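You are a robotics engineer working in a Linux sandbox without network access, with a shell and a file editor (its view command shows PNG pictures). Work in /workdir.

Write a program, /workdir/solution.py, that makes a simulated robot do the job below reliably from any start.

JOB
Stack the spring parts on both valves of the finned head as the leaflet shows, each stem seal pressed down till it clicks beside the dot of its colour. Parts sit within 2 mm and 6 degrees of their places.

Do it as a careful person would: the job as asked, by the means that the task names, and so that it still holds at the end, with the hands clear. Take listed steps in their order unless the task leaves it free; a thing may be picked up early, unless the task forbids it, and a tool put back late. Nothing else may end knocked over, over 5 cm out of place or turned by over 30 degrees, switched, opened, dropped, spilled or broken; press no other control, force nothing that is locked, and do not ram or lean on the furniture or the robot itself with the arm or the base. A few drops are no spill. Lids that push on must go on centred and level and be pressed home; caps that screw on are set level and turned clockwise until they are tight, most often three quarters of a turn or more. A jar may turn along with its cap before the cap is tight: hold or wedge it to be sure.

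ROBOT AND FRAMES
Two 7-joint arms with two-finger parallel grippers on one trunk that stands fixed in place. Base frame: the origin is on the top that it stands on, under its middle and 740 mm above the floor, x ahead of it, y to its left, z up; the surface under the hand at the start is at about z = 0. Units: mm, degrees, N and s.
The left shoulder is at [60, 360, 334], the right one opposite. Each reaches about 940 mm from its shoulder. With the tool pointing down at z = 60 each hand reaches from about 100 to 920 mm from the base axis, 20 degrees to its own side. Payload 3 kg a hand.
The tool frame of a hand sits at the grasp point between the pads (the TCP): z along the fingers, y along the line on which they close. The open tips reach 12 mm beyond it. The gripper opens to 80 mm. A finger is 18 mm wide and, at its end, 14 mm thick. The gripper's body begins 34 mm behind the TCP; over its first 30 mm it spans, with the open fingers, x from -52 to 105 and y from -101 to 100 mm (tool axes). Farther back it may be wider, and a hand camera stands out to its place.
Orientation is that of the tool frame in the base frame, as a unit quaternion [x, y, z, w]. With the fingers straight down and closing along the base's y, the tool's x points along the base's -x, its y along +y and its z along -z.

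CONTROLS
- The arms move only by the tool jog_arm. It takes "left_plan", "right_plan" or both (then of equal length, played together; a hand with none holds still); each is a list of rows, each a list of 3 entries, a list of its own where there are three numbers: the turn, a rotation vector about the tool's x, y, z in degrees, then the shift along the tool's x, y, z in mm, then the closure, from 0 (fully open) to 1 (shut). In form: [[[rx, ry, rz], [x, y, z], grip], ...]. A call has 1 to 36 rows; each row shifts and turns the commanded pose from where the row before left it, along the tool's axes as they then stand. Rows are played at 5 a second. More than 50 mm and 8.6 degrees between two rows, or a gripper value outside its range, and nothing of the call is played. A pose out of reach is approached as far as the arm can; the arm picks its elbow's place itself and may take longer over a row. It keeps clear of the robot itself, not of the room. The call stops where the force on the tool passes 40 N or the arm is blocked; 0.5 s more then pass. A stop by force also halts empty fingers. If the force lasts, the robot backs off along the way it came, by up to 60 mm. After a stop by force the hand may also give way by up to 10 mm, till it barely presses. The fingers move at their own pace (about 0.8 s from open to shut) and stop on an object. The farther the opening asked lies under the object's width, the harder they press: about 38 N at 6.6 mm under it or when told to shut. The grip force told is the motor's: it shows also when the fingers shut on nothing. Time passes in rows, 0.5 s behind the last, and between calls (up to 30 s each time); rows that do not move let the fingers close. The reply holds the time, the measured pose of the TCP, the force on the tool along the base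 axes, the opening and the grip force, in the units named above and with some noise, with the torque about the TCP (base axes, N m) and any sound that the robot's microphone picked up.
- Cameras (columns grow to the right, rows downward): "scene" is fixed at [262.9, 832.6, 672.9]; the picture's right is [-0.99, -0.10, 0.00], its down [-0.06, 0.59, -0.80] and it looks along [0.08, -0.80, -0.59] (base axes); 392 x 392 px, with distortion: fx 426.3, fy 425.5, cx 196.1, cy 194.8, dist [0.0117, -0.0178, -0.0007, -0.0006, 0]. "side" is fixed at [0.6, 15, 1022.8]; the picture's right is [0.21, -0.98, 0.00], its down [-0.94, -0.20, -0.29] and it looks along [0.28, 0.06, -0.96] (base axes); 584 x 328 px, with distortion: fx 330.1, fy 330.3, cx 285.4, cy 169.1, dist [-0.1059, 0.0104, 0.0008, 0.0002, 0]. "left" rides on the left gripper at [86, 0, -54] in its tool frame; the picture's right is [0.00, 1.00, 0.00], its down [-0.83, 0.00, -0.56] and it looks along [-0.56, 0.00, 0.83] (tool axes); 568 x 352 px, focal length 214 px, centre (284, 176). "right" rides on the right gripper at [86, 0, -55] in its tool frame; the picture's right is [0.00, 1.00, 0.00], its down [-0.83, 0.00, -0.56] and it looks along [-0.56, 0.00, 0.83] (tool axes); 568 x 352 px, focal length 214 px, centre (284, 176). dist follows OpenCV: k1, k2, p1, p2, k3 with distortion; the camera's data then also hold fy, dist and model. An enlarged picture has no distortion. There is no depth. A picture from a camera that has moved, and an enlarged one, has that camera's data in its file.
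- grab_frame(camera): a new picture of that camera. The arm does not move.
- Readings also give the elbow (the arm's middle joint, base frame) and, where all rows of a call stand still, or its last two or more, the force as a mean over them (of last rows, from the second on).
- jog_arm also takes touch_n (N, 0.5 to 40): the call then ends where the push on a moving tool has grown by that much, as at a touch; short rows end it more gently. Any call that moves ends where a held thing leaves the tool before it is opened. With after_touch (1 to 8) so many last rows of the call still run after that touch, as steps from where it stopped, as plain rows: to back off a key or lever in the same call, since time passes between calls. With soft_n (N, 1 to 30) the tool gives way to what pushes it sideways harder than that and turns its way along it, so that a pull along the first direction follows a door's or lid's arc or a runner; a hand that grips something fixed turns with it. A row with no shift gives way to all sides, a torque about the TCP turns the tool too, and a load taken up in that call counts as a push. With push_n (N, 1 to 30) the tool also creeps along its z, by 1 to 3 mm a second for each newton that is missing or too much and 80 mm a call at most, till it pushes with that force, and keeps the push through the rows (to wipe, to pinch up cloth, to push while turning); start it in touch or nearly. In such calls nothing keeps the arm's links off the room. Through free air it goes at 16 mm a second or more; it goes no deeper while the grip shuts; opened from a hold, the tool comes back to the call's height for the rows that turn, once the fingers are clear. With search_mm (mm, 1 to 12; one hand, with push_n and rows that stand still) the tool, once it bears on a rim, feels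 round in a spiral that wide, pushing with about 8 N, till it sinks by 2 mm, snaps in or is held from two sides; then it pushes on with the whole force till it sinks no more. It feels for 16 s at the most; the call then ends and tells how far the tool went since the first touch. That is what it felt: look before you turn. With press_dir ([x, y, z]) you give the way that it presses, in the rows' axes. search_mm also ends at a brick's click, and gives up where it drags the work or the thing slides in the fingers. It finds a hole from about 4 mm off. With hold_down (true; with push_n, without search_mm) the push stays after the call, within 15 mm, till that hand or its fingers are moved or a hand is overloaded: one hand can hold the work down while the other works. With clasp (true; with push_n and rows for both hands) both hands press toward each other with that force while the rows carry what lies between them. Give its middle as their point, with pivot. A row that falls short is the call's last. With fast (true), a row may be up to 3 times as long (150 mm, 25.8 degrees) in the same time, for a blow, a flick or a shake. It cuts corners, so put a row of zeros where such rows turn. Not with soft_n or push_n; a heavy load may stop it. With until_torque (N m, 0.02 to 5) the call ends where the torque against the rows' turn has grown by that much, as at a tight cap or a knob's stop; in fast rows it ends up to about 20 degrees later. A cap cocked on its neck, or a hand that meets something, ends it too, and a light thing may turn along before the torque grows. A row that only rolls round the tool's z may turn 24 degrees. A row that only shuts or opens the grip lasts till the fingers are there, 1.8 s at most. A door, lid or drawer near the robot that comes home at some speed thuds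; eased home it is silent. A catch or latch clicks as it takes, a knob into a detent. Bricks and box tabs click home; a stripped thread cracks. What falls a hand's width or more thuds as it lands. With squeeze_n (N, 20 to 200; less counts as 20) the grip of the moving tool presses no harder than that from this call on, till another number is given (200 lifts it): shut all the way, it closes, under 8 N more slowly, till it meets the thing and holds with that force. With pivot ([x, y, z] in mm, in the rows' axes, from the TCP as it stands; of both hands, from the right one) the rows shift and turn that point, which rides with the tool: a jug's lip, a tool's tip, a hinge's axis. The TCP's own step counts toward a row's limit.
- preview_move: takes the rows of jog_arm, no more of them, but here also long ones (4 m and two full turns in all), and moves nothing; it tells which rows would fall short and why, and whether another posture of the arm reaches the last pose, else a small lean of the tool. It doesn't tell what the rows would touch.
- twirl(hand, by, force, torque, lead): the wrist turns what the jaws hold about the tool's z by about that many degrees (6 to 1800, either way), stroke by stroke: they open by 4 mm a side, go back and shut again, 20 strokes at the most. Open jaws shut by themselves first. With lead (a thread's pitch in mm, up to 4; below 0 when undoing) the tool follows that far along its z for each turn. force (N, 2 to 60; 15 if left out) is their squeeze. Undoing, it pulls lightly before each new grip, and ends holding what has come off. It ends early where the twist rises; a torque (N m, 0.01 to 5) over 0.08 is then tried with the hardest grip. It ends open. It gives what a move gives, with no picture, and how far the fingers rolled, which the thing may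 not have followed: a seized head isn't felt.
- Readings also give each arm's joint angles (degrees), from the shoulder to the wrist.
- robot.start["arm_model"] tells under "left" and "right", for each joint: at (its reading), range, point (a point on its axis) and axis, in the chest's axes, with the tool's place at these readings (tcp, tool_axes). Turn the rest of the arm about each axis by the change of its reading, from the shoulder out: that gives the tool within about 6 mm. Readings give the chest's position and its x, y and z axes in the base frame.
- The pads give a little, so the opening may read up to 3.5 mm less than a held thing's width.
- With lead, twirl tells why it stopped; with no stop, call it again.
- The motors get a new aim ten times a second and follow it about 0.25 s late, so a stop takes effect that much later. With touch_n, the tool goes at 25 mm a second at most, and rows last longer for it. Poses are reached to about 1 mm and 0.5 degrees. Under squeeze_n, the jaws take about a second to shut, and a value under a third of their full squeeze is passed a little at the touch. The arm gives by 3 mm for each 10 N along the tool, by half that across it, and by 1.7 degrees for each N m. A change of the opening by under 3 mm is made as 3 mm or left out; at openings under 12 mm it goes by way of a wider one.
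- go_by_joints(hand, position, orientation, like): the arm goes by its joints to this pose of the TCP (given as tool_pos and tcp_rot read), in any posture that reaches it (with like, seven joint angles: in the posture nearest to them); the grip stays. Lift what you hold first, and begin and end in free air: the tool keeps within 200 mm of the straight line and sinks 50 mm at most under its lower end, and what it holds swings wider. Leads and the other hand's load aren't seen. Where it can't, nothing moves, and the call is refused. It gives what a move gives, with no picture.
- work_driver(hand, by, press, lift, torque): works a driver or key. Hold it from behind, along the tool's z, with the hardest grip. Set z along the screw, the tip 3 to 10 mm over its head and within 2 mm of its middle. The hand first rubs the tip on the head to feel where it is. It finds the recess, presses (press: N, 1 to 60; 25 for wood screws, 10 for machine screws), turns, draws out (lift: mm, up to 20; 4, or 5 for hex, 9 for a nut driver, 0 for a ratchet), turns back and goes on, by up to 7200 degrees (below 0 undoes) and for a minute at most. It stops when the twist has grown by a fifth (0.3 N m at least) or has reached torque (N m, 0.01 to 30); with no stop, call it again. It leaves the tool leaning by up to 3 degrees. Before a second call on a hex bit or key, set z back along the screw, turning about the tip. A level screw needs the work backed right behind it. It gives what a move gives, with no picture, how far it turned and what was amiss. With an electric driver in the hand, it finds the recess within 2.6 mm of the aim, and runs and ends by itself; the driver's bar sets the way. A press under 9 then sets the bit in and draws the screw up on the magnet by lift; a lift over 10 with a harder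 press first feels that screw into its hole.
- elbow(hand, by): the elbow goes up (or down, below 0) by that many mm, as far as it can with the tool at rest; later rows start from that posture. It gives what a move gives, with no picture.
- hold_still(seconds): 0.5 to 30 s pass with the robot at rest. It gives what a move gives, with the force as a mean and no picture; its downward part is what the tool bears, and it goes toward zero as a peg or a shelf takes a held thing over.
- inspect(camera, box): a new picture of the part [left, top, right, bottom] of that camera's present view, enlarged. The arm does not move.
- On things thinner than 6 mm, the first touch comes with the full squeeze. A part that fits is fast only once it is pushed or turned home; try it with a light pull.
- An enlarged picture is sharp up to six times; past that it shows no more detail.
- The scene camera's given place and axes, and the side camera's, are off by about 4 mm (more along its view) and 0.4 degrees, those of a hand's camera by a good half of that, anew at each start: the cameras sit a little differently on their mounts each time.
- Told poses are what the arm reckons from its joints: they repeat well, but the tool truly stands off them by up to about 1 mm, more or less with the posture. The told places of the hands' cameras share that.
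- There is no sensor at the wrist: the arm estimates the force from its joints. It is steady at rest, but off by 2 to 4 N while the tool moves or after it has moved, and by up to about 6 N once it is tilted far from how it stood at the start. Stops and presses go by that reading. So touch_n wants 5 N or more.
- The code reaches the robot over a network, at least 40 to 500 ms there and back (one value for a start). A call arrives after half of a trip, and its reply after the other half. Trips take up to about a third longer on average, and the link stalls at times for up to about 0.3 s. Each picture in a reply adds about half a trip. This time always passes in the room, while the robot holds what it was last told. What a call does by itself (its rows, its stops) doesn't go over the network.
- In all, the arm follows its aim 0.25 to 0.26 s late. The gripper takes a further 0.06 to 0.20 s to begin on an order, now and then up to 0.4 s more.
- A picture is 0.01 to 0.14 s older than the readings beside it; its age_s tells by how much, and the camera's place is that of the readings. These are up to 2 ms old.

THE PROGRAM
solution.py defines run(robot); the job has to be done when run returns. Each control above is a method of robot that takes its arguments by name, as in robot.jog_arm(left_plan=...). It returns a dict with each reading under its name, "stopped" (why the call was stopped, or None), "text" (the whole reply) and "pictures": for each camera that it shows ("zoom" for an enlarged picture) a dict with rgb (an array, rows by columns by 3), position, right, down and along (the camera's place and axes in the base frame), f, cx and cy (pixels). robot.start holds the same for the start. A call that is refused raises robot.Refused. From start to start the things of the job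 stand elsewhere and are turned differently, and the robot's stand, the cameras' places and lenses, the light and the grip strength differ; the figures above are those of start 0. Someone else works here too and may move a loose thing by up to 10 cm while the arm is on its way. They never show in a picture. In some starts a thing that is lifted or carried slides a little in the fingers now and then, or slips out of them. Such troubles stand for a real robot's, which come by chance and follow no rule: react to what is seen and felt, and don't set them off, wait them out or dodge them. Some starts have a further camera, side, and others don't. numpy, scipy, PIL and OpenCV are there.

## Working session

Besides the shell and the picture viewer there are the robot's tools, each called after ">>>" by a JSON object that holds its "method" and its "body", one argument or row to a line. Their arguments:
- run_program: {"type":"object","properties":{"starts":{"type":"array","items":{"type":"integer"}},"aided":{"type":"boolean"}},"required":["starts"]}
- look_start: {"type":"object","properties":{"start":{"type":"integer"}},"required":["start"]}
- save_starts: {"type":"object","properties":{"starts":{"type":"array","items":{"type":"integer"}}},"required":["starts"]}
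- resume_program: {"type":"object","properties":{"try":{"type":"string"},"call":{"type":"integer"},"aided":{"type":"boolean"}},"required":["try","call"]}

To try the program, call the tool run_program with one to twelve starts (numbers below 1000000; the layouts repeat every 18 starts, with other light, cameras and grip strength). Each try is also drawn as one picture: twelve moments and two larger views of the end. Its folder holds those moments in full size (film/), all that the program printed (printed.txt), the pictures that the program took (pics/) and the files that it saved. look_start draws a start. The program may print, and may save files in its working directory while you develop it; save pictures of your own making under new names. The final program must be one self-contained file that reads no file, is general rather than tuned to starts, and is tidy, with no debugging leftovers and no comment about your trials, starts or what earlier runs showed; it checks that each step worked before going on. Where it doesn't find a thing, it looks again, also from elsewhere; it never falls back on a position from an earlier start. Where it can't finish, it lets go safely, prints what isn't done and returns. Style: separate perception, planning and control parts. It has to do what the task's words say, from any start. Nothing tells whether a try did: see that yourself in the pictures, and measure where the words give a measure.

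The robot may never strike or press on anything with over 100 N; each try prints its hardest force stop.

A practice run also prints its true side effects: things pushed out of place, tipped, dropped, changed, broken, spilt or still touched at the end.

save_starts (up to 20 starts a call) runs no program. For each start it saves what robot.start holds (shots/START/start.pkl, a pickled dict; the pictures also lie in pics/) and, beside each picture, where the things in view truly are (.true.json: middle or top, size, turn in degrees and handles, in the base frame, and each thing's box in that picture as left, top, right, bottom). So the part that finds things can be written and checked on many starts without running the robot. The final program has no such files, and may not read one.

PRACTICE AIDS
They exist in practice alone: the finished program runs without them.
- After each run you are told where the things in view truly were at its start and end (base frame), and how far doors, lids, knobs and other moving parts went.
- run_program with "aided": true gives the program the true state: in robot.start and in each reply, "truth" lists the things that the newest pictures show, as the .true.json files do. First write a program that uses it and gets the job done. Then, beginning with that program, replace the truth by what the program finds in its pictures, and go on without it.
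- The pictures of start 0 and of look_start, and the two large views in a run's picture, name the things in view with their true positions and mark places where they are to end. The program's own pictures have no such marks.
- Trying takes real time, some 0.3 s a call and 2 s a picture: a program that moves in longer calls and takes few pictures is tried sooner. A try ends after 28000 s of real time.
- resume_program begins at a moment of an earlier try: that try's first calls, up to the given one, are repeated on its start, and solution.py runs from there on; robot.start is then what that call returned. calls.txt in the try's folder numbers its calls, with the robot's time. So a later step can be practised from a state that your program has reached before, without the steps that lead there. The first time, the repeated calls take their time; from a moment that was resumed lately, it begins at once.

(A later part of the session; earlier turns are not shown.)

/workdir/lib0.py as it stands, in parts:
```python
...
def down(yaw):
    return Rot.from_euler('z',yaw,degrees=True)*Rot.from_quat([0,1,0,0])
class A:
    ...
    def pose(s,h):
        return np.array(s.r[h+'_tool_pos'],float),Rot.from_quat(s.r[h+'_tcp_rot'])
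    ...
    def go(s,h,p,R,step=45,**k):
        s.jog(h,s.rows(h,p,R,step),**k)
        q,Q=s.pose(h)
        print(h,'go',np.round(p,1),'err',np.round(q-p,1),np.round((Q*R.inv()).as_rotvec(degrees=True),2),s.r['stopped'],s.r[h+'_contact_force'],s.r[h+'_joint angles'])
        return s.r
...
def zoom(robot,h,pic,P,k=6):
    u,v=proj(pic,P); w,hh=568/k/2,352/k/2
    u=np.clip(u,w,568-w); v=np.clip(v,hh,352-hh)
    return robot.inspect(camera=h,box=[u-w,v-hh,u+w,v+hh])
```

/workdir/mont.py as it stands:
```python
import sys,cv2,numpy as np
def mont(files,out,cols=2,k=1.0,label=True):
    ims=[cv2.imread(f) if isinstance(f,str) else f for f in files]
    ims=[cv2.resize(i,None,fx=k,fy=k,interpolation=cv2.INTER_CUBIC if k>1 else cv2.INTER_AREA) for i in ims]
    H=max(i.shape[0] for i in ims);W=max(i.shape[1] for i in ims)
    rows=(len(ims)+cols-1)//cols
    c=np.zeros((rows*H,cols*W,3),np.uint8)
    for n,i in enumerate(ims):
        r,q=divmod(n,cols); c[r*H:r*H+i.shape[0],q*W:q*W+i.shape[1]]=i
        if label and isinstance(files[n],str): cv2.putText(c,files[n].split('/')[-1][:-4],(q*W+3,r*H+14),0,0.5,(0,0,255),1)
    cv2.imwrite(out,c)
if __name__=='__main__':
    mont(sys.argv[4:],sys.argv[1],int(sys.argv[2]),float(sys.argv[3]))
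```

View /workdir/v/a.png

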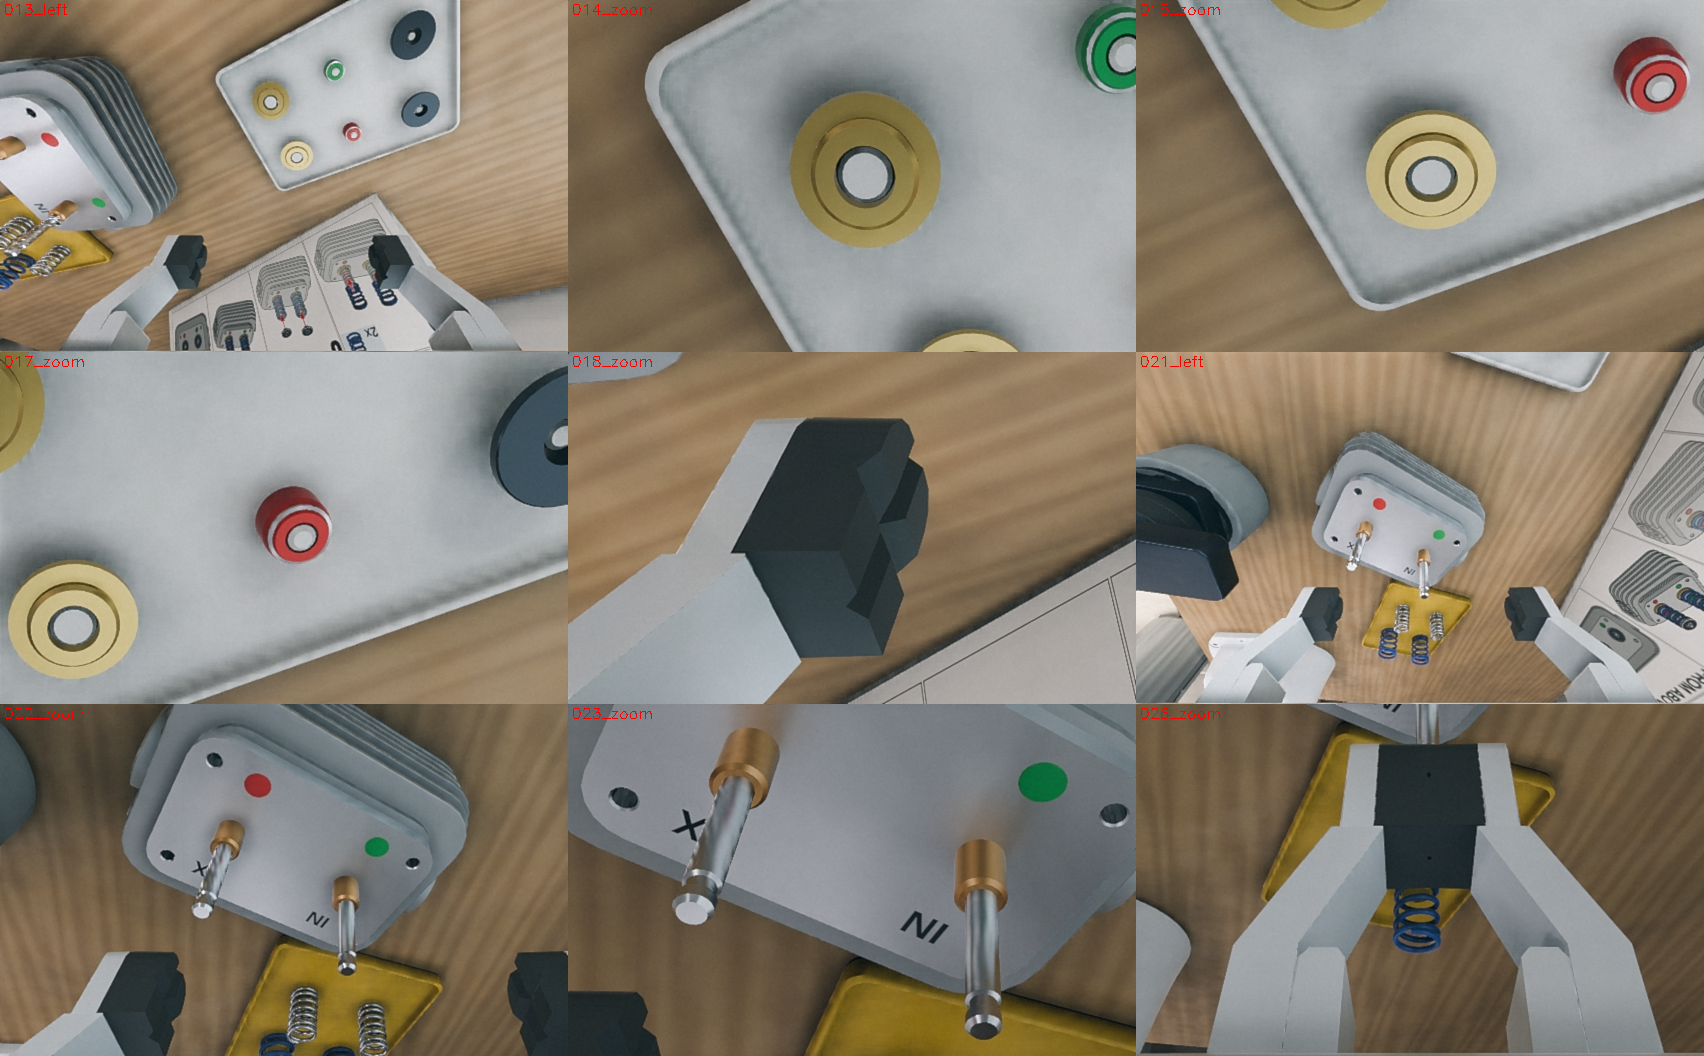

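```bash
cd /workdir; cat lib0.py > solution.py; cat >> solution.py <<'E'
def run(robot):
    a=A(robot)
    for h in ('left','right'):
        p,R=a.pose(h); a.go(h,[p[0],p[1],420],R)
    for h,o,sg in (('right','left',1),('left','right',-1)):
        a.go(o,[400,480*sg,560],down(0))
        a.go(h,[330,0,320],down(45*sg))
        robot.grab_frame(camera='scene');robot.grab_frame(camera='side')
        pts=[(222,315,20),(222,260,20),(286,315,20),(222,165,20),(143,-105,75),(199,-91,75),(165,35,75),(255,-105,75)] if h=='right' else [(212,-381,40),(196,-277,40),(309,-392,40),(267,-392,40),(342,-360,40),(165,35,90),(178,90,90),(143,-105,90)]
        for P in pts:
            line=''
            for y in range(-30,271,30):
                p0,R0=a.pose(h)
                rows=[]
                # yaw first
                y0=45; n=4
                Rc=R0
                rows.append([[0,0,-sg*(y-y0)],[0,0,0],0]); R=down(y*sg)
                rows+=a.rows(h,[P[0],P[1],180],R,step=1000,rstep=180,p0=p0,R0=R)
                rows+=a.rows(h,P,R,step=1000,rstep=180,p0=np.array([P[0],P[1],180.]),R0=R)
                r=robot.preview_move(**{h+'_plan':rows})
                t=r['text']
                line+=' ok' if 'every row' in t else (' BD' if 'body' in t or 'other arm' in t else ' JL')
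                if 'every row' not in t: open('prev.txt','a').write(f'{h} {P} {y} {t}\n')
            print(h,P,line)
        a.go(h,[400,-480*sg,560],down(0))
E
```

```text
(no output)
```

>>> {"method": "run_program", "body": {
  "starts": [9]
}}

```text
start 9: the program ran to its end; ended at 84 s after 188 calls; force stops 0; side effects: none; picture: runs/004_start9/film.png
truly, at the start (base frame, mm): finned head middle [171.0, -98.0, 54.0], turned -166.0 degrees; spring seat middle [222.0, 55.0, 16.0], turned -90.0 degrees; inner spring middle [225.0, -312.0, 23.0], turned -101.0 degrees; outer spring middle [212.0, -381.0, 25.0], turned -101.0 degrees; spring retainer middle [222.0, 165.0, 16.0], turned -90.0 degrees; spring seat middle [278.0, 55.0, 16.0], turned -90.0 degrees; inner spring middle [280.0, -323.0, 23.0], turned -101.0 degrees; outer spring middle [267.0, -392.0, 25.0], turned -101.0 degrees; spring retainer middle [278.0, 165.0, 16.0], turned -90.0 degrees; green stem seal middle [222.0, 110.0, 11.0], turned -90.0 degrees; red stem seal middle [278.0, 110.0, 11.0], turned -90.0 degrees; spring leaflet middle [541.0, -98.0, 133.0], turned -86.0 degrees; spring tray middle [246.0, -352.0, 8.0], turned -101.0 degrees
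truly, at the end (base frame, mm): finned head middle [171.0, -98.0, 54.0], turned -166.0 degrees; spring seat middle [222.0, 55.0, 16.0], turned -90.0 degrees; inner spring middle [225.0, -312.0, 23.0], turned -101.0 degrees; outer spring middle [212.0, -381.0, 25.0], turned -101.0 degrees; spring retainer middle [222.0, 165.0, 16.0], turned -90.0 degrees; spring seat middle [278.0, 55.0, 16.0], turned -90.0 degrees; inner spring middle [280.0, -323.0, 23.0], turned -101.0 degrees; outer spring middle [267.0, -392.0, 25.0], turned -101.0 degrees; spring retainer middle [278.0, 165.0, 16.0], turned -90.0 degrees; green stem seal middle [222.0, 110.0, 11.0], turned -90.0 degrees; red stem seal middle [278.0, 110.0, 11.0], turned -90.0 degrees
left go [574.3  74.8 420. ] err [-0.2  0.2  1.1] [-0.   -0.11 -0.  ] None [-0.5, -0.9, -1.6] [21.8, 4.5, 7.6, 99.8, -0.7, 75.7, 29.4]
right go [ 525.3 -364.4  420. ] err [-0.1 -0.1  0.2] [ 0.   -0.11  0.  ] None [0.1, 0.0, -0.8] [-1.2, -17.2, 0.5, 124.1, 0.1, 73.0, -0.7]
left go [400 480 560] err [ 0.   0.  -0.1] [ 0.    0.   -0.11] None [1.1, -1.9, -0.7] [7.0, -34.8, -17.2, 116.3, -9.8, 97.2, -8.6]
right go [330   0 320] err [-0.4 -0.1  0.2] [-0.47 -0.07  0.03] None [0.8, -0.9, 0.6] [24.7, -17.8, 27.1, 137.5, 9.1, 59.0, 1.0]
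right (222, 315, 20)  BD BD ok BD BD ok ok ok BD BD BD
right (222, 260, 20)  BD BD BD BD ok ok ok ok BD BD BD
right (286, 315, 20)  ok ok ok ok ok ok ok ok ok ok ok
right (222, 165, 20)  ok ok ok ok ok ok ok ok ok ok ok
right (143, -105, 75)  ok ok ok ok ok ok ok ok ok JL BD
right (199, -91, 75)  ok ok ok ok ok ok ok ok ok ok ok
right (165, 35, 75)  ok ok ok ok ok ok ok ok ok ok ok
right (255, -105, 75)  ok ok ok ok ok ok ok ok ok ok JL
right go [ 400 -480  560] err [ 0.6 -2.6 -3.5] [0.46 0.23 0.  ] None [1.2, 0.5, 1.2] [-1.0, -33.4, -12.7, 116.7, -6.5, 96.4, -12.3]
right go [ 400 -480  560] err [0.6 0.1 0. ] [ 0.23 -0.23  0.11] None [1.4, 1.4, 0.5] [-0.9, -33.7, -12.3, 116.5, -6.5, 96.4, -12.0]
left go [330   0 320] err [2.  0.4 1.3] [-0.11  0.04  0.33] None [-0.2, -0.1, 1.3] [32.9, -16.8, 19.1, 137.6, 6.4, 58.5, 3.3]
left (212, -381, 40)  BD BD BD BD BD BD BD BD BD BD BD
left (196, -277, 40)  BD BD BD BD BD ok ok ok BD BD BD
left (309, -392, 40)  ok ok ok ok ok ok ok ok ok ok JL
left (267, -392, 40)  ok ok ok ok ok ok ok ok ok ok BD
left (342, -360, 40)  ok ok ok ok ok ok ok ok ok ok JL
left (165, 35, 90)  ok ok ok ok ok ok ok ok ok ok ok
left (178, 90, 90)  ok ok ok ok ok ok ok ok ok ok ok
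left (143, -105, 90)  ok ok ok ok ok ok ok ok ok ok ok
left go [400 480 560] err [-0.3 -1.   0.2] [ 0.   -0.23 -0.34] None [0.9, -2.0, -1.6] [6.8, -35.0, -17.0, 116.5, -9.7, 97.0, -8.8]
```

```bash
cd /workdir; ls; ls runs/004_start9; grep -E "212, -381|222, 315|143, -105" runs/004_start9/prev.txt prev.txt 2>/dev/null | cut -d: -f2- | cut -c1-260;  python3 mont.py v/a.png 2 1.3 runs/004_start9/pics/*[1-9]*_s*.png
```

```text
lib0.py
mont.py
pics
runs
shots
solution.py
start0
t_list.py
t_mont.py
v
calls.txt
film
film.png
pics
prev.txt
printed.txt
solution.py
right (222, 315, 20) -30 right hand would fall short: row 2, 3 (row 2: the arm would meet the other arm; short by 11.0 mm and 0.0 degrees; no clear posture reaches the last pose from here; it does with the tool turned by [15.0, 26.0, 0.0] degrees about the bas
right (222, 315, 20) 0 right hand would fall short: row 3 (row 3: the arm would meet the other arm; short by 115.0 mm and 0.0 degrees; no clear posture reaches the last pose from here; it does with the tool turned by [0.0, 30.0, 0.0] degrees about the base axe
right (222, 315, 20) 60 right hand would fall short: row 3 (row 3: the arm would meet the robot's body; short by 97.0 mm and 0.0 degrees; no clear posture reaches the last pose from here; it does with the tool turned by [15.0, 26.0, 0.0] degrees about the base
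right (222, 315, 20) 90 right hand would fall short: row 3 (row 3: the arm would meet the robot's body; short by 97.0 mm and 0.0 degrees; no clear posture reaches the last pose from here; it does with the tool turned by [0.0, 30.0, 0.0] degrees about the base 
right (222, 315, 20) 210 right hand would fall short: row 3 (row 3: the arm would meet the robot's body; short by 47.0 mm and 0.0 degrees; no clear posture reaches the last pose from here; it does with the tool turned by [13.0, 8.0, 0.0] degrees about the base
right (222, 315, 20) 240 right hand would fall short: row 3 (row 3: the arm would meet the robot's body; short by 97.0 mm and 0.0 degrees; no clear posture reaches the last pose from here; it does with the tool turned by [15.0, 26.0, 0.0] degrees about the bas
right (222, 315, 20) 270 right hand would fall short: row 2, 3 (row 2: the arm would meet the other arm; short by 59.0 mm and 0.0 degrees; no clear posture reaches the last pose from here)
right (143, -105, 75) 240 right hand would fall short: row 3 (row 3: joint 4, 7 at its end (1 is at the shoulder); short by 82.0 mm and 0.0 degrees; another posture of the arm reaches the last pose)
right (143, -105, 75) 270 right hand would fall short: row 3 (row 3: the arm would meet the robot's body; short by 101.0 mm and 0.0 degrees; another posture of the arm reaches the last pose)
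left (212, -381, 40) -30 left hand would fall short: row 2, 3 (row 2: the arm would meet the other arm; short by 75.0 mm and 0.0 degrees; no clear posture reaches the last pose from here; it does with the tool turned by [-15.0, 26.0, 0.0] degrees about the bas
left (212, -381, 40) 0 left hand would fall short: row 2, 3 (row 2: the arm would meet the other arm; short by 59.0 mm and 0.0 degrees; no clear posture reaches the last pose from here)
left (212, -381, 40) 30 left hand would fall short: row 2, 3 (row 2: the arm would meet the other arm; short by 59.0 mm and 0.0 degrees; no clear posture reaches the last pose from here)
left (212, -381, 40) 60 left hand would fall short: row 2, 3 (row 2: the arm would meet the other arm; short by 59.0 mm and 0.0 degrees; no clear posture reaches the last pose from here; it does with the tool turned by [-15.0, 26.0, 0.0] degrees about the base
left (212, -381, 40) 90 left hand would fall short: row 2, 3 (row 2: the arm would meet the other arm; short by 57.0 mm and 0.0 degrees; no clear posture reaches the last pose from here)
left (212, -381, 40) 120 left hand would fall short: row 2, 3 (row 2: the arm would meet the other arm; short by 59.0 mm and 0.0 degrees; no clear posture reaches the last pose from here)
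left (212, -381, 40) 150 left hand would fall short: row 2, 3 (row 2: the arm would meet the other arm; short by 59.0 mm and 0.0 degrees; no clear posture reaches the last pose from here; it does with the tool turned by [-15.0, 4.0, 0.0] degrees about the base
left (212, -381, 40) 180 left hand would fall short: row 2, 3 (row 2: the arm would meet the other arm; short by 57.0 mm and 0.0 degrees; another posture of the arm reaches the last pose)
left (212, -381, 40) 210 left hand would fall short: row 2, 3 (row 2: the arm would meet the other arm; short by 59.0 mm and 0.0 degrees; no clear posture reaches the last pose from here; it does with the tool turned by [-13.0, 7.0, 0.0] degrees about the base
left (212, -381, 40) 240 left hand would fall short: row 2, 3 (row 2: the arm would meet the other arm; short by 57.0 mm and 0.0 degrees; no clear posture reaches the last pose from here; it does with the tool turned by [-15.0, 26.0, 0.0] degrees about the bas
left (212, -381, 40) 270 left hand would fall short: row 2, 3 (row 2: the arm would meet the other arm; short by 118.0 mm and 0.0 degrees; no clear posture reaches the last pose from here)
```

View /workdir/v/a.png

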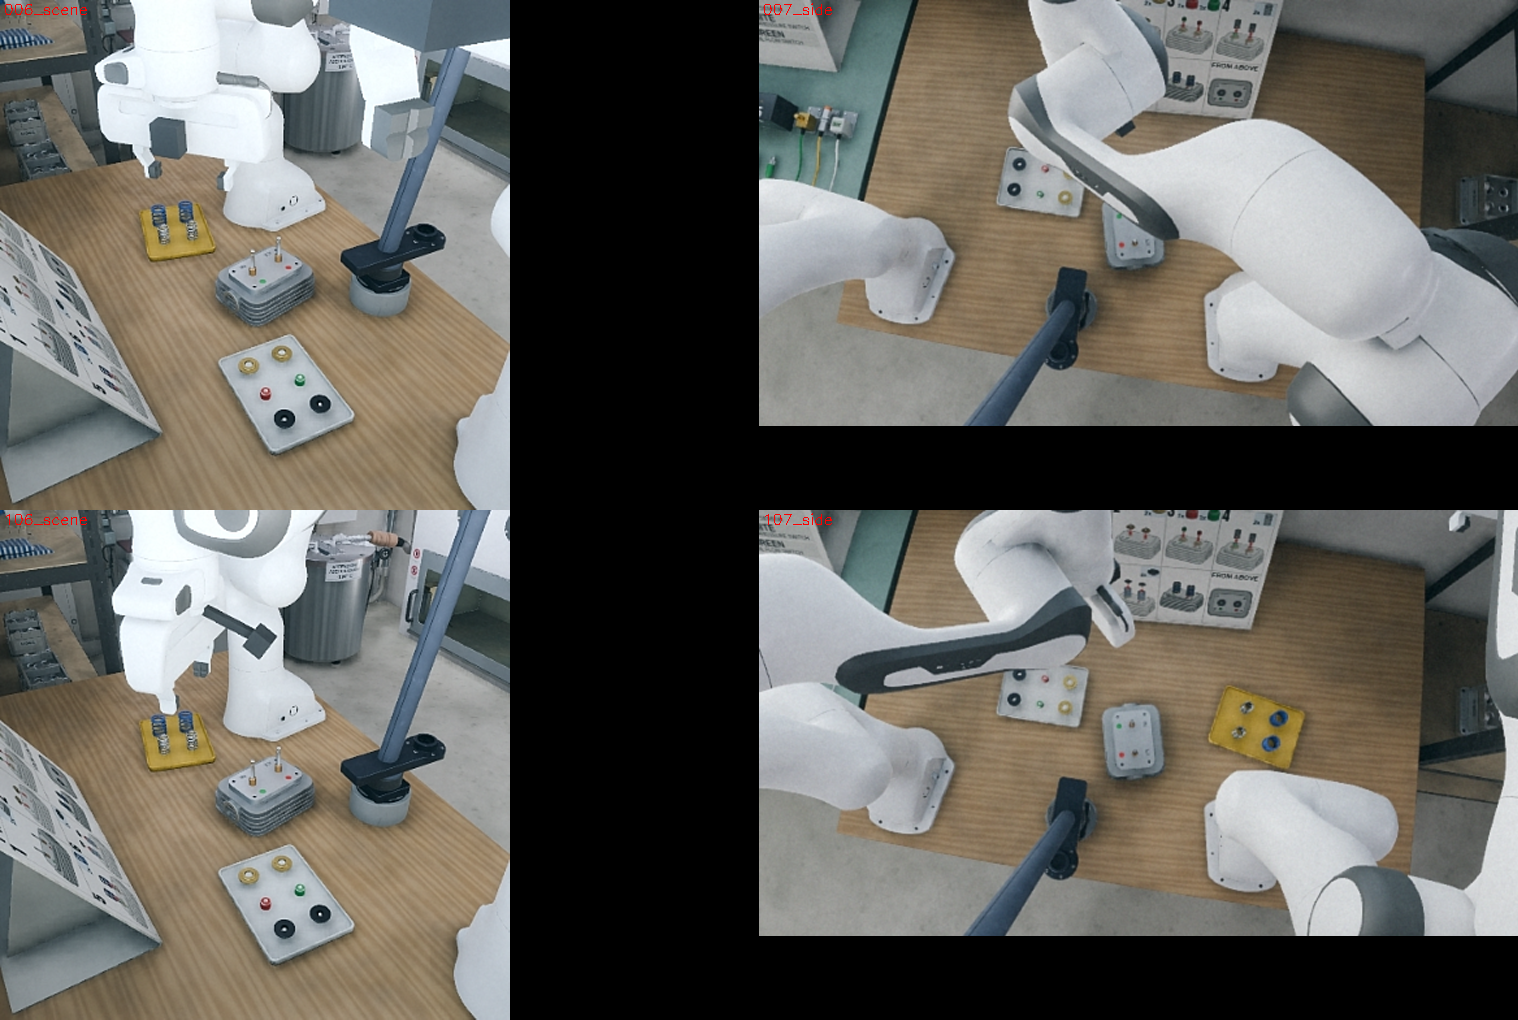

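```bash
cd /workdir; cat >> lib0.py <<'E'
class Kin:
    def __init__(s,start,h):
        m=start['arm_model'][h]
        s.q0=np.array(m['at'],float); s.lim=np.array(m['range'],float)
        c=np.array(start['chest position'],float)
        s.pt=np.array(m['point'],float)+c; s.ax=np.array(m['axis'],float); s.ax/=np.linalg.norm(s.ax,axis=1)[:,None]
        s.tcp=np.array(m['tcp'],float)+c; s.R=Rot.from_matrix(np.array(m['tool_axes']).T).as_matrix()
    def fk(s,q):
        R=np.eye(3);t=np.zeros(3);P=[];Ax=[]
        for i in range(7):
            P.append(R@s.pt[i]+t);Ax.append(R@s.ax[i])
            Ri=Rot.from_rotvec(s.ax[i]*np.radians(q[i]-s.q0[i])).as_matrix()
            t=t+R@(s.pt[i]-Ri@s.pt[i]); R=R@Ri
        return R@s.tcp+t,R@s.R,np.array(P),np.array(Ax)
    def ik(s,p,R,q,fix=None,it=60):
        q=np.array(q,float)
        for _ in range(it):
            t,Q,P,Ax=s.fk(q)
            e=np.r_[(p-t)/300,Rot.from_matrix(R@Q.T).as_rotvec()]
            if np.linalg.norm(e)<1e-4: return q
            J=np.vstack([np.cross(Ax,t-P).T/300,Ax.T])
            if fix is not None: J[:,fix]=0
            dq=J.T@np.linalg.solve(J@J.T+1e-4*np.eye(6),e)
            dq*=min(1,0.3/np.abs(dq).max())
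            q=np.clip(q+np.degrees(dq),s.lim[:,0],s.lim[:,1])
        return None
def gobj(a,h,k,q):
    p,R,_,_=k.fk(q)
    a.r=a.robot.go_by_joints(hand=h,position=list(p),orientation=list(Rot.from_matrix(R).as_quat()),like=list(q))
    print(h,'gobj',np.round(q),np.round(p),a.r[h+'_joint angles'],a.r['stopped'],a.r['time'])
E
cat lib0.py > solution.py; cat >> solution.py <<'E'
def run(robot):
    a=A(robot)
    K={h:Kin(robot.start,h) for h in ('left','right')}
    for h in ('left','right'):
        p,R=a.pose(h); a.go(h,[p[0],p[1],420],R)
    h,o,sg='left','right',-1
    a.go(h,[360,-100,330],down(-90))
    a.go(h,[360,-200,200],down(-165))
    for q1 in (0,30,60,-30):
        gobj(a,o,K[o],[q1,0,-q1,100,0,80,0])
        for q3 in (0,30,-30,60):
            q=np.array(a.r[h+'_joint angles']); q[0]+=q[2]*.6-q3*.6; q[2]=q3
            q=K[h].ik(np.array([330,-250,200.]),down(-165).as_matrix(),q,fix=2)
            try: gobj(a,h,K[h],q)
            except robot.Refused as e: print('ref',e); continue
            print('elbow',a.r[h+'_elbow'])
            line=''
            for P in [(212,-381,40),(225,-312,40),(196,-277,40),(238,-325,40),(255,-380,40)]:
                line+=' |'
                for y in (150,165,180,195):
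                    p0,R0=a.pose(h); R=down(y*sg)
                    rows=a.rows(h,[P[0]+60,P[1],100],R,step=1000,rstep=180,p0=p0,R0=R0)
                    rows+=a.rows(h,[P[0],P[1],100],R,step=1000,rstep=180,p0=np.array([P[0]+60,P[1],100.]),R0=R)
                    rows+=a.rows(h,P,R,step=1000,rstep=180,p0=np.array([P[0],P[1],100.]),R0=R)
                    t=robot.preview_move(**{h+'_plan':rows})['text']
                    import re
                    line+=' ok' if 'every row' in t else (' B' if 'body' in t else ' A' if 'other arm' in t else ' J')+re.search(r'row (\d)',t).group(1)+':'+re.search(r'short by (\d+)',t).group(1)
            print('RES',q1,q3,line)
E
```

```text
(no output)
```

>>> {"method": "run_program", "body": {
  "starts": [9]
}}

```text
start 9: the program ran to its end; ended at 168 s after 344 calls; force stops 0; side effects: none; picture: runs/005_start9/film.png
truly, at the start (base frame, mm): finned head middle [171.0, -98.0, 54.0], turned -166.0 degrees; spring seat middle [222.0, 55.0, 16.0], turned -90.0 degrees; inner spring middle [225.0, -312.0, 23.0], turned -101.0 degrees; outer spring middle [212.0, -381.0, 25.0], turned -101.0 degrees; spring retainer middle [222.0, 165.0, 16.0], turned -90.0 degrees; spring seat middle [278.0, 55.0, 16.0], turned -90.0 degrees; inner spring middle [280.0, -323.0, 23.0], turned -101.0 degrees; outer spring middle [267.0, -392.0, 25.0], turned -101.0 degrees; spring retainer middle [278.0, 165.0, 16.0], turned -90.0 degrees; green stem seal middle [222.0, 110.0, 11.0], turned -90.0 degrees; red stem seal middle [278.0, 110.0, 11.0], turned -90.0 degrees; spring leaflet middle [541.0, -98.0, 133.0], turned -86.0 degrees; spring tray middle [246.0, -352.0, 8.0], turned -101.0 degrees
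truly, at the end (base frame, mm): finned head middle [171.0, -98.0, 54.0], turned -166.0 degrees; spring seat middle [222.0, 55.0, 16.0], turned -90.0 degrees; inner spring middle [225.0, -312.0, 23.0], turned -101.0 degrees; outer spring middle [212.0, -381.0, 25.0], turned -101.0 degrees; spring retainer middle [222.0, 165.0, 16.0], turned -90.0 degrees; spring seat middle [278.0, 55.0, 16.0], turned -90.0 degrees; inner spring middle [280.0, -323.0, 23.0], turned -101.0 degrees; outer spring middle [267.0, -392.0, 25.0], turned -101.0 degrees; spring retainer middle [278.0, 165.0, 16.0], turned -90.0 degrees; green stem seal middle [222.0, 110.0, 11.0], turned -90.0 degrees; red stem seal middle [278.0, 110.0, 11.0], turned -90.0 degrees; spring tray middle [246.0, -352.0, 8.0], turned -101.0 degrees; spring leaflet middle [541.0, -98.0, 133.0], turned -86.0 degrees; seal tray middle [250.0, 110.0, 9.0], turned -90.0 degrees
ok | ok ok ok B2:9 | ok ok ok ok | ok ok ok ok
left gobj [ 18.  47.  60.  96. -44.  64. -74.] [ 330. -250.  200.] [19.5, 45.7, 58.4, 95.9, -42.8, 63.8, -74.6] None 80.2
elbow [278.0, 207.9, 523.9]
RES 30 60  | A2:30 A2:40 A2:40 A2:39 | ok ok ok ok | ok ok ok B2:9 | ok ok ok ok | ok ok ok ok
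right gobj [ 60   0 -60 100   0  80   0] [ 623. -360.  458.] [-0.9, -1.4, 0.9, 102.3, 0.0, 78.2, 0.0] None 89.6
left gobj [ 66.  28.   0.  99.  -0.  53. -99.] [ 330. -250.  200.] [64.6, 28.5, 1.7, 98.5, -0.9, 53.2, -98.5] None 92.2
elbow [153.0, 157.0, 573.0]
RES 60 0  | A2:30 A2:30 A2:30 A2:30 | ok ok ok ok | ok ok ok B2:9 | ok ok ok ok | ok ok ok ok
left gobj [ 40.  32.  30.  98. -19.  55. -87.] [ 330. -250.  200.] [40.0, 32.2, 30.4, 98.1, -19.3, 55.0, -87.0] None 100.7
elbow [208.0, 180.9, 564.0]
RES 60 30  | A2:30 A2:30 A2:30 A2:30 | ok ok ok ok | ok ok ok B2:9 | ok ok ok ok | ok ok ok ok
left gobj [  92.   32.  -30.   98.   19.   55. -110.] [ 330. -250.  200.] [88.5, 31.1, -25.8, 98.2, 15.8, 54.4, -108.5] None 110.3
elbow [102.0, 133.9, 566.0]
RES 60 -30  | A2:40 A2:40 A2:40 A2:40 | ok ok ok ok | ok ok ok B2:9 | ok ok ok ok | ok ok ok ok
left gobj [ 18.  47.  60.  96. -44.  64. -74.] [ 330. -250.  200.] [19.2, 45.6, 58.5, 96.3, -43.2, 63.3, -74.5] None 120.8
elbow [277.9, 208.9, 525.1]
RES 60 60  | A2:30 A2:40 A2:40 A2:39 | ok ok ok ok | ok ok ok B2:9 | ok ok ok ok | ok ok ok ok
right gobj [-30   0  30 100   0  80   0] [ 623. -360.  458.] [-0.9, -1.4, 0.9, 102.3, 0.1, 78.2, 0.0] None 129.5
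left gobj [ 66.  28.   0.  99.  -0.  53. -99.] [ 330. -250.  200.] [64.9, 28.4, 1.4, 98.6, -0.6, 52.9, -98.6] None 132.1
elbow [153.0, 157.2, 573.0]
RES -30 0  | A2:30 A2:30 A2:30 A2:30 | ok ok ok ok | ok ok ok B2:8 | ok ok ok ok | ok ok ok ok
left gobj [ 40.  32.  30.  98. -19.  55. -87.] [ 330. -250.  200.] [39.8, 32.2, 30.7, 98.0, -19.4, 55.2, -87.4] None 141.0
elbow [209.2, 181.0, 564.1]
RES -30 30  | A2:30 A2:30 A2:30 A2:30 | ok ok ok ok | ok ok ok B2:8 | ok ok ok ok | ok ok ok ok
left gobj [  92.   32.  -30.   98.   19.   55. -110.] [ 330. -250.  200.] [88.2, 31.0, -25.6, 98.1, 16.2, 54.6, -108.8] None 150.3
elbow [103.1, 135.1, 566.0]
RES -30 -30  | A2:40 A2:40 A2:40 A2:40 | ok ok ok ok | ok ok ok B2:9 | ok ok ok ok | ok ok ok ok
left gobj [ 18.  47.  60.  96. -44.  64. -74.] [ 330. -250.  200.] [19.5, 45.5, 58.3, 96.1, -42.8, 63.5, -74.3] None 160.8
elbow [278.0, 208.9, 524.9]
RES -30 60  | A2:30 A2:40 A2:40 A2:39 | ok ok ok ok | ok ok ok B2:9 | ok ok ok ok | ok ok ok ok
```

```bash
cd /workdir; grep -E "RES|ref" runs/005_start9/printed.txt; head -14 runs/005_start9/printed.txt | cut -c1-200
```

```text
RES 0 0  | A2:30 A2:30 A2:30 A2:30 | ok ok ok ok | ok ok ok B2:9 | ok ok ok ok | ok ok ok ok
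RES 0 30  | A2:30 A2:30 A2:30 A2:30 | ok ok ok ok | ok ok ok A2:9 | ok ok ok ok | ok ok ok ok
RES 0 -30  | A2:40 A2:40 A2:40 A2:30 | ok ok ok ok | ok ok ok B2:9 | ok ok ok ok | ok ok ok ok
RES 0 60  | A2:40 A2:40 A2:39 A2:38 | ok ok ok ok | ok ok ok B2:9 | ok ok ok ok | ok ok ok ok
RES 30 0  | A2:30 A2:30 A2:30 A2:30 | ok ok ok ok | ok ok ok B2:9 | ok ok ok ok | ok ok ok ok
RES 30 30  | A2:30 A2:30 A2:30 A2:30 | ok ok ok ok | ok ok ok B2:8 | ok ok ok ok | ok ok ok ok
RES 30 -30  | A2:40 A2:40 A2:40 A2:40 | ok ok ok ok | ok ok ok B2:9 | ok ok ok ok | ok ok ok ok
RES 30 60  | A2:30 A2:40 A2:40 A2:39 | ok ok ok ok | ok ok ok B2:9 | ok ok ok ok | ok ok ok ok
RES 60 0  | A2:30 A2:30 A2:30 A2:30 | ok ok ok ok | ok ok ok B2:9 | ok ok ok ok | ok ok ok ok
RES 60 30  | A2:30 A2:30 A2:30 A2:30 | ok ok ok ok | ok ok ok B2:9 | ok ok ok ok | ok ok ok ok
RES 60 -30  | A2:40 A2:40 A2:40 A2:40 | ok ok ok ok | ok ok ok B2:9 | ok ok ok ok | ok ok ok ok
RES 60 60  | A2:30 A2:40 A2:40 A2:39 | ok ok ok ok | ok ok ok B2:9 | ok ok ok ok | ok ok ok ok
RES -30 0  | A2:30 A2:30 A2:30 A2:30 | ok ok ok ok | ok ok ok B2:8 | ok ok ok ok | ok ok ok ok
RES -30 30  | A2:30 A2:30 A2:30 A2:30 | ok ok ok ok | ok ok ok B2:8 | ok ok ok ok | ok ok ok ok
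RES -30 -30  | A2:40 A2:40 A2:40 A2:40 | ok ok ok ok | ok ok ok B2:9 | ok ok ok ok | ok ok ok ok
RES -30 60  | A2:30 A2:40 A2:40 A2:39 | ok ok ok ok | ok ok ok B2:9 | ok ok ok ok | ok ok ok ok
left go [574.3  74.8 420. ] err [-0.2  0.3  0.6] [-0.   -0.11 -0.  ] None [-1.1, -1.8, -1.5] [21.8, 4.5, 7.6, 99.8, -0.7, 75.6, 29.4]
right go [ 525.3 -364.4  420. ] err [0.2 0.5 0.2] [0. 0. 0.] None [0.6, 0.2, -0.9] [-1.1, -17.1, 0.6, 124.1, 0.1, 73.0, -0.6]
left go [ 360 -100  330] err [0.1 0.3 0.5] [ 0.   -0.32  0.08] None [-0.3, 1.0, -0.2] [35.0, 0.3, 21.9, 118.5, -0.4, 61.0, -32.8]
left go [ 360 -200  200] err [-0.8 -1.2  0.3] [-0.01  0.11 -0.07] None [0.6, 0.2, 1.8] [36.3, 26.2, 28.1, 106.3, -15.3, 51.3, -93.4]
right gobj [  0   0   0 100   0  80   0] [ 623. -360.  458.] [-0.9, -1.4, 0.9, 102.2, 0.0, 78.3, 0.0] None 10.2
left gobj [ 66.  28.   0.  99.  -0.  53. -99.] [ 330. -250.  200.] [64.8, 28.4, 1.6, 98.6, -1.2, 52.9, -97.8] None 12.0
elbow [152.9, 157.1, 573.0]
RES 0 0  | A2:30 A2:30 A2:30 A2:30 | ok ok ok ok | ok ok ok B2:9 | ok ok ok ok | ok ok ok ok
left gobj [ 40.  32.  30.  98. -19.  55. -87.] [ 330. -250.  200.] [39.9, 32.1, 30.5, 98.3, -19.3, 54.8, -87.4] None 20.7
elbow [208.0, 180.9, 563.9]
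RES 0 30  | A2:30 A2:30 A2:30 A2:30 | ok ok ok ok | ok ok ok A2:9 | ok ok ok ok | ok ok ok ok
left gobj [  92.   32.  -30.   98.   19.   55. -110.] [ 330. -250.  200.] [88.4, 31.0, -25.8, 98.3, 16.0, 54.3, -108.5] None 30.0
elbow [102.1, 134.1, 566.0]
RES 0 -30  | A2:40 A2:40 A2:40 A2:30 | ok ok ok ok | ok ok ok B2:9 | ok ok ok ok | ok ok ok ok
```

```bash
cd /workdir; cat lib0.py > solution.py; cat >> solution.py <<'E'
import re
def run(robot):
    a=A(robot)
    K={h:Kin(robot.start,h) for h in ('left','right')}
    for h in ('left','right'):
        p,R=a.pose(h); a.go(h,[p[0],p[1],420],R)
    h,o,sg='left','right',-1
    a.go(h,[360,-100,330],down(-90))
    a.go(h,[330,-200,200],down(-165))
    def test(tag,h,sg,pts,ys):
        line=''
        for P in pts:
            line+=' |'
            for y in ys:
                p0,R0=a.pose(h); R=down(y*sg); z=P[2]+45
                rows=a.rows(h,[P[0]+60,P[1],z],R,step=1000,rstep=180,p0=p0,R0=R0)
                rows+=a.rows(h,[P[0],P[1],z],R,step=1000,rstep=180,p0=np.array([P[0]+60,P[1],z]),R0=R)
                rows+=a.rows(h,P,R,step=1000,rstep=180,p0=np.array([P[0],P[1],z]),R0=R)
                t=robot.preview_move(**{h+'_plan':rows})['text']
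                line+=' ok' if 'every row' in t else (' B' if 'body' in t else ' A' if 'other arm' in t else ' J')+re.search(r'row (\d)',t).group(1)+':'+re.search(r'short by (\d+)',t).group(1)
        open('res.txt','a').write(f'{tag} {a.r["right_joint angles"]} {line}\n')
    for q in ([0,-30,0,110,0,100,0],[20,-30,-20,110,-10,100,0],[45,-30,-45,110,-20,100,0],[70,-30,-70,110,-30,100,0],[-30,-30,0,110,0,100,0],[-60,-30,30,110,0,100,0],[-90,-30,70,110,0,100,0],[-130,-30,110,110,0,100,0]):
        p,R,_,_=K[o].fk(q)
        try: gobj(a,o,K[o],q)
        except robot.Refused as e: print('ref',e); continue
        test(q,h,sg,[(212,-381,40),(222,-381,40),(232,-381,40),(205,-340,40)],(150,180))
        robot.grab_frame(camera='side')
E
```

```text
(no output)
```

>>> {"method": "run_program", "body": {
  "starts": [9]
}}

```text
start 9: the program ran to its end; ended at 50 s after 84 calls; force stops 1, the hardest at 40 N; side effects: none; picture: runs/006_start9/film.png
truly, at the start (base frame, mm): finned head middle [171.0, -98.0, 54.0], turned -166.0 degrees; spring seat middle [222.0, 55.0, 16.0], turned -90.0 degrees; inner spring middle [225.0, -312.0, 23.0], turned -101.0 degrees; outer spring middle [212.0, -381.0, 25.0], turned -101.0 degrees; spring retainer middle [222.0, 165.0, 16.0], turned -90.0 degrees; spring seat middle [278.0, 55.0, 16.0], turned -90.0 degrees; inner spring middle [280.0, -323.0, 23.0], turned -101.0 degrees; outer spring middle [267.0, -392.0, 25.0], turned -101.0 degrees; spring retainer middle [278.0, 165.0, 16.0], turned -90.0 degrees; green stem seal middle [222.0, 110.0, 11.0], turned -90.0 degrees; red stem seal middle [278.0, 110.0, 11.0], turned -90.0 degrees; spring leaflet middle [541.0, -98.0, 133.0], turned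 -86.0 degrees; spring tray middle [246.0, -352.0, 8.0], turned -101.0 degrees
truly, at the end (base frame, mm): finned head middle [171.0, -98.0, 54.0], turned -166.0 degrees; spring seat middle [222.0, 55.0, 16.0], turned -90.0 degrees; inner spring middle [225.0, -312.0, 23.0], turned -101.0 degrees; outer spring middle [212.0, -381.0, 25.0], turned -101.0 degrees; spring retainer middle [222.0, 165.0, 16.0], turned -90.0 degrees; spring seat middle [278.0, 55.0, 16.0], turned -90.0 degrees; inner spring middle [280.0, -323.0, 23.0], turned -101.0 degrees; outer spring middle [267.0, -392.0, 25.0], turned -101.0 degrees; spring retainer middle [278.0, 165.0, 16.0], turned -90.0 degrees; green stem seal middle [222.0, 110.0, 11.0], turned -90.0 degrees; red stem seal middle [278.0, 110.0, 11.0], turned -90.0 degrees; spring leaflet middle [541.0, -98.0, 133.0], turned -86.0 degrees; spring tray middle [246.0, -352.0, 8.0], turned -101.0 degrees; seal tray middle [250.0, 110.0, 9.0], turned -90.0 degrees
left go [574.3  74.8 420. ] err [-0.2  0.3  0.6] [-0.   -0.11 -0.  ] None [-1.1, -1.8, -1.5] [21.8, 4.5, 7.6, 99.8, -0.7, 75.6, 29.4]
right go [ 525.3 -364.4  420. ] err [0.2 0.5 0.2] [0. 0. 0.] None [0.6, 0.2, -0.9] [-1.1, -17.1, 0.6, 124.1, 0.1, 73.0, -0.6]
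left go [ 360 -100  330] err [0.1 0.3 0.5] [ 0.   -0.32  0.08] None [-0.3, 1.0, -0.2] [35.0, 0.3, 21.9, 118.5, -0.4, 61.0, -32.8]
left go [ 330 -200  200] err [-0.5 -1.1  0.5] [0.07 0.36 0.06] None [0.7, 0.1, 1.5] [37.5, 24.1, 28.9, 109.5, -14.6, 50.3, -91.2]
right gobj [  0 -30   0 110   0 100   0] [ 425. -360.  590.] [-0.9, -30.2, 0.7, 110.2, 0.3, 99.8, -0.2] None 10.2
right gobj [ 20 -30 -20 110 -10 100   0] [ 435. -424.  573.] [20.1, -30.1, -20.2, 110.0, -9.8, 99.9, 0.0] None 15.0
right gobj [ 45 -30 -45 110 -20 100   0] [ 466. -478.  511.] [42.0, -28.4, -43.4, 109.9, -18.4, 99.7, -1.4] None 20.0
right gobj [ 70 -30 -70 110 -30 100   0] [ 501. -507.  418.] [67.4, -26.5, -69.4, 110.2, -27.6, 98.5, -2.5] None 24.9
right gobj [-30 -30   0 110   0 100   0] [ 376. -543.  590.] [-29.0, -30.0, -0.7, 110.0, -0.2, 100.1, 0.4] None 31.8
right gobj [-60 -30  30 110   0 100   0] [ 409. -521.  560.] [-58.7, -29.6, 29.2, 110.0, -0.6, 100.0, 0.8] None 36.8
right gobj [-90 -30  70 110   0 100   0] [ 477. -472.  444.] [-91.3, -31.4, 70.5, 109.8, 1.0, 100.2, -1.0] None 42.2
right gobj [-130  -30  110  110    0  100    0] [ 477. -512.  292.] [-105.2, -31.2, 84.6, 110.0, 0.8, 100.1, -0.8] stopped (right hand): the force on the tool passed its limit at 40 N (the readings are from after the stop); the commanded pose is now the measured one 47.2
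```

```bash
cd /workdir; cat runs/006_start9/res.txt; python3 mont.py v/a.png 3 0.9 runs/006_start9/pics/*[1-9]*_side.png
```

```text
[0, -30, 0, 110, 0, 100, 0] [-0.9, -30.2, 0.7, 110.2, 0.3, 99.8, -0.2]  | A2:20 A2:20 | A2:10 A2:10 | ok ok | B2:10 B2:10
[20, -30, -20, 110, -10, 100, 0] [20.1, -30.1, -20.2, 110.0, -9.8, 99.9, 0.0]  | B2:10 B2:9 | ok ok | ok ok | B2:13 A2:10
[45, -30, -45, 110, -20, 100, 0] [42.0, -28.4, -43.4, 109.9, -18.4, 99.7, -1.4]  | A2:20 A2:19 | A2:10 A2:9 | ok ok | B2:11 B2:10
[70, -30, -70, 110, -30, 100, 0] [67.4, -26.5, -69.4, 110.2, -27.6, 98.5, -2.5]  | A2:50 A2:50 | A2:40 A2:40 | A2:30 A2:30 | A2:34 A2:34
[-30, -30, 0, 110, 0, 100, 0] [-29.0, -30.0, -0.7, 110.0, -0.2, 100.1, 0.4]  | A2:60 A2:60 | A2:50 A2:50 | A2:40 A2:40 | A2:40 A2:39
[-60, -30, 30, 110, 0, 100, 0] [-58.7, -29.6, 29.2, 110.0, -0.6, 100.0, 0.8]  | A1:55 A1:55 | A1:42 A1:44 | A1:33 A1:33 | A2:60 A2:60
[-90, -30, 70, 110, 0, 100, 0] [-91.3, -31.4, 70.5, 109.8, 1.0, 100.2, -1.0]  | A1:32 A1:33 | A1:22 A1:22 | A1:22 A1:22 | A2:49 A2:49
[-130, -30, 110, 110, 0, 100, 0] [-105.2, -31.2, 84.6, 110.0, 0.8, 100.1, -0.8]  | A1:11 A1:11 | A1:10 A1:11 | A2:50 A2:50 | A2:50 A2:44
```

```bash
cd /workdir; df -h . | tail -1; cat >> lib0.py <<'E'
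class Log:
    def __init__(s,robot):
        s.robot=robot; s.start=robot.start; s.Refused=robot.Refused; s.items=[]; s.tag=''
    def __getattr__(s,n):
        f=getattr(s.robot,n)
        def g(**k):
            r=f(**k)
            d={a:b for a,b in r.items() if a!='pictures'}
            d['pics']={c:{a:b for a,b in p.items() if a!='rgb'} for c,p in r['pictures'].items()}
            s.items.append((n,k,d,s.tag)); return r
        return g
    def save(s): pickle.dump(s.items,open('log.pkl','wb'))
def fine(a,h,p,R,n=2):
    for i in range(n): a.go(h,p,R)
def view(robot,a,h,tag,pts):
    robot.tag=tag
    pic=robot.grab_frame(camera=h)['pictures'][h]
    for P,k in pts: zoom(robot,h,pic,P,k)
E
cat lib0.py > solution.py; cat >> solution.py <<'E'
def run(robot):
    robot=Log(robot)
    a=A(robot)
    for h in ('left','right'):
        p,R=a.pose(h); a.go(h,[p[0],p[1],420],R)
    a.go('left',[520,400,480],down(0))
    h='right'
    a.go(h,[330,-20,330],down(0))
    c=np.array([283,-3,0.]); u=np.array([np.cos(np.radians(54)),np.sin(np.radians(54)),0])
    for y in (0,50,100,150,200):
        fine(a,h,c+[0,0,135],down(y),3 if y==0 else 1)
        view(robot,a,h,f'head{y}',[(c+[0,0,70],1.7),(c+29*u+[0,0,88],4),(c-29*u+[0,0,88],4)])
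    a.go(h,c+[0,0,200],down(100))
    a.go(h,c+[0,86,200],down(90))
    view(robot,a,h,'headtop',[(c+[0,0,60],2.5)])
    for n,P in (('seat',[272,155,16]),('seal',[272,210,13]),('ret',[272,265,17])):
        P=np.array(P,float)
        a.go(h,P+[0,0,110],down(0))
        a.go(h,P+[80,0,60],down(0))
        view(robot,a,h,n+'top',[(P,6)])
        a.go(h,P+[0,0,22],down(0))
        view(robot,a,h,n+'obl',[(P,6)])
        a.go(h,P+[0,0,110],down(0))
    a.go(h,[330,-20,330],down(0))
    a.go(h,[520,-400,480],down(0))
    h='left'
    a.go(h,[330,0,330],down(0))
    for n,P in (('inner',[315,-229,23]),('outer',[311,-298,25])):
        P=np.array(P,float)
        a.go(h,P+[0,0,130],down(0))
        a.go(h,P+[0,-80,90],down(-90))
        view(robot,a,h,n+'top',[(P,6)])
        a.go(h,P+[0,0,90],down(0))
        a.go(h,P+[0,0,40],down(0))
        view(robot,a,h,n+'obl',[(P,4)])
        a.go(h,P+[0,0,130],down(0))
    robot.save()
E
```

```text
/dev/vda        252G  1.5G   80G   2% /
```

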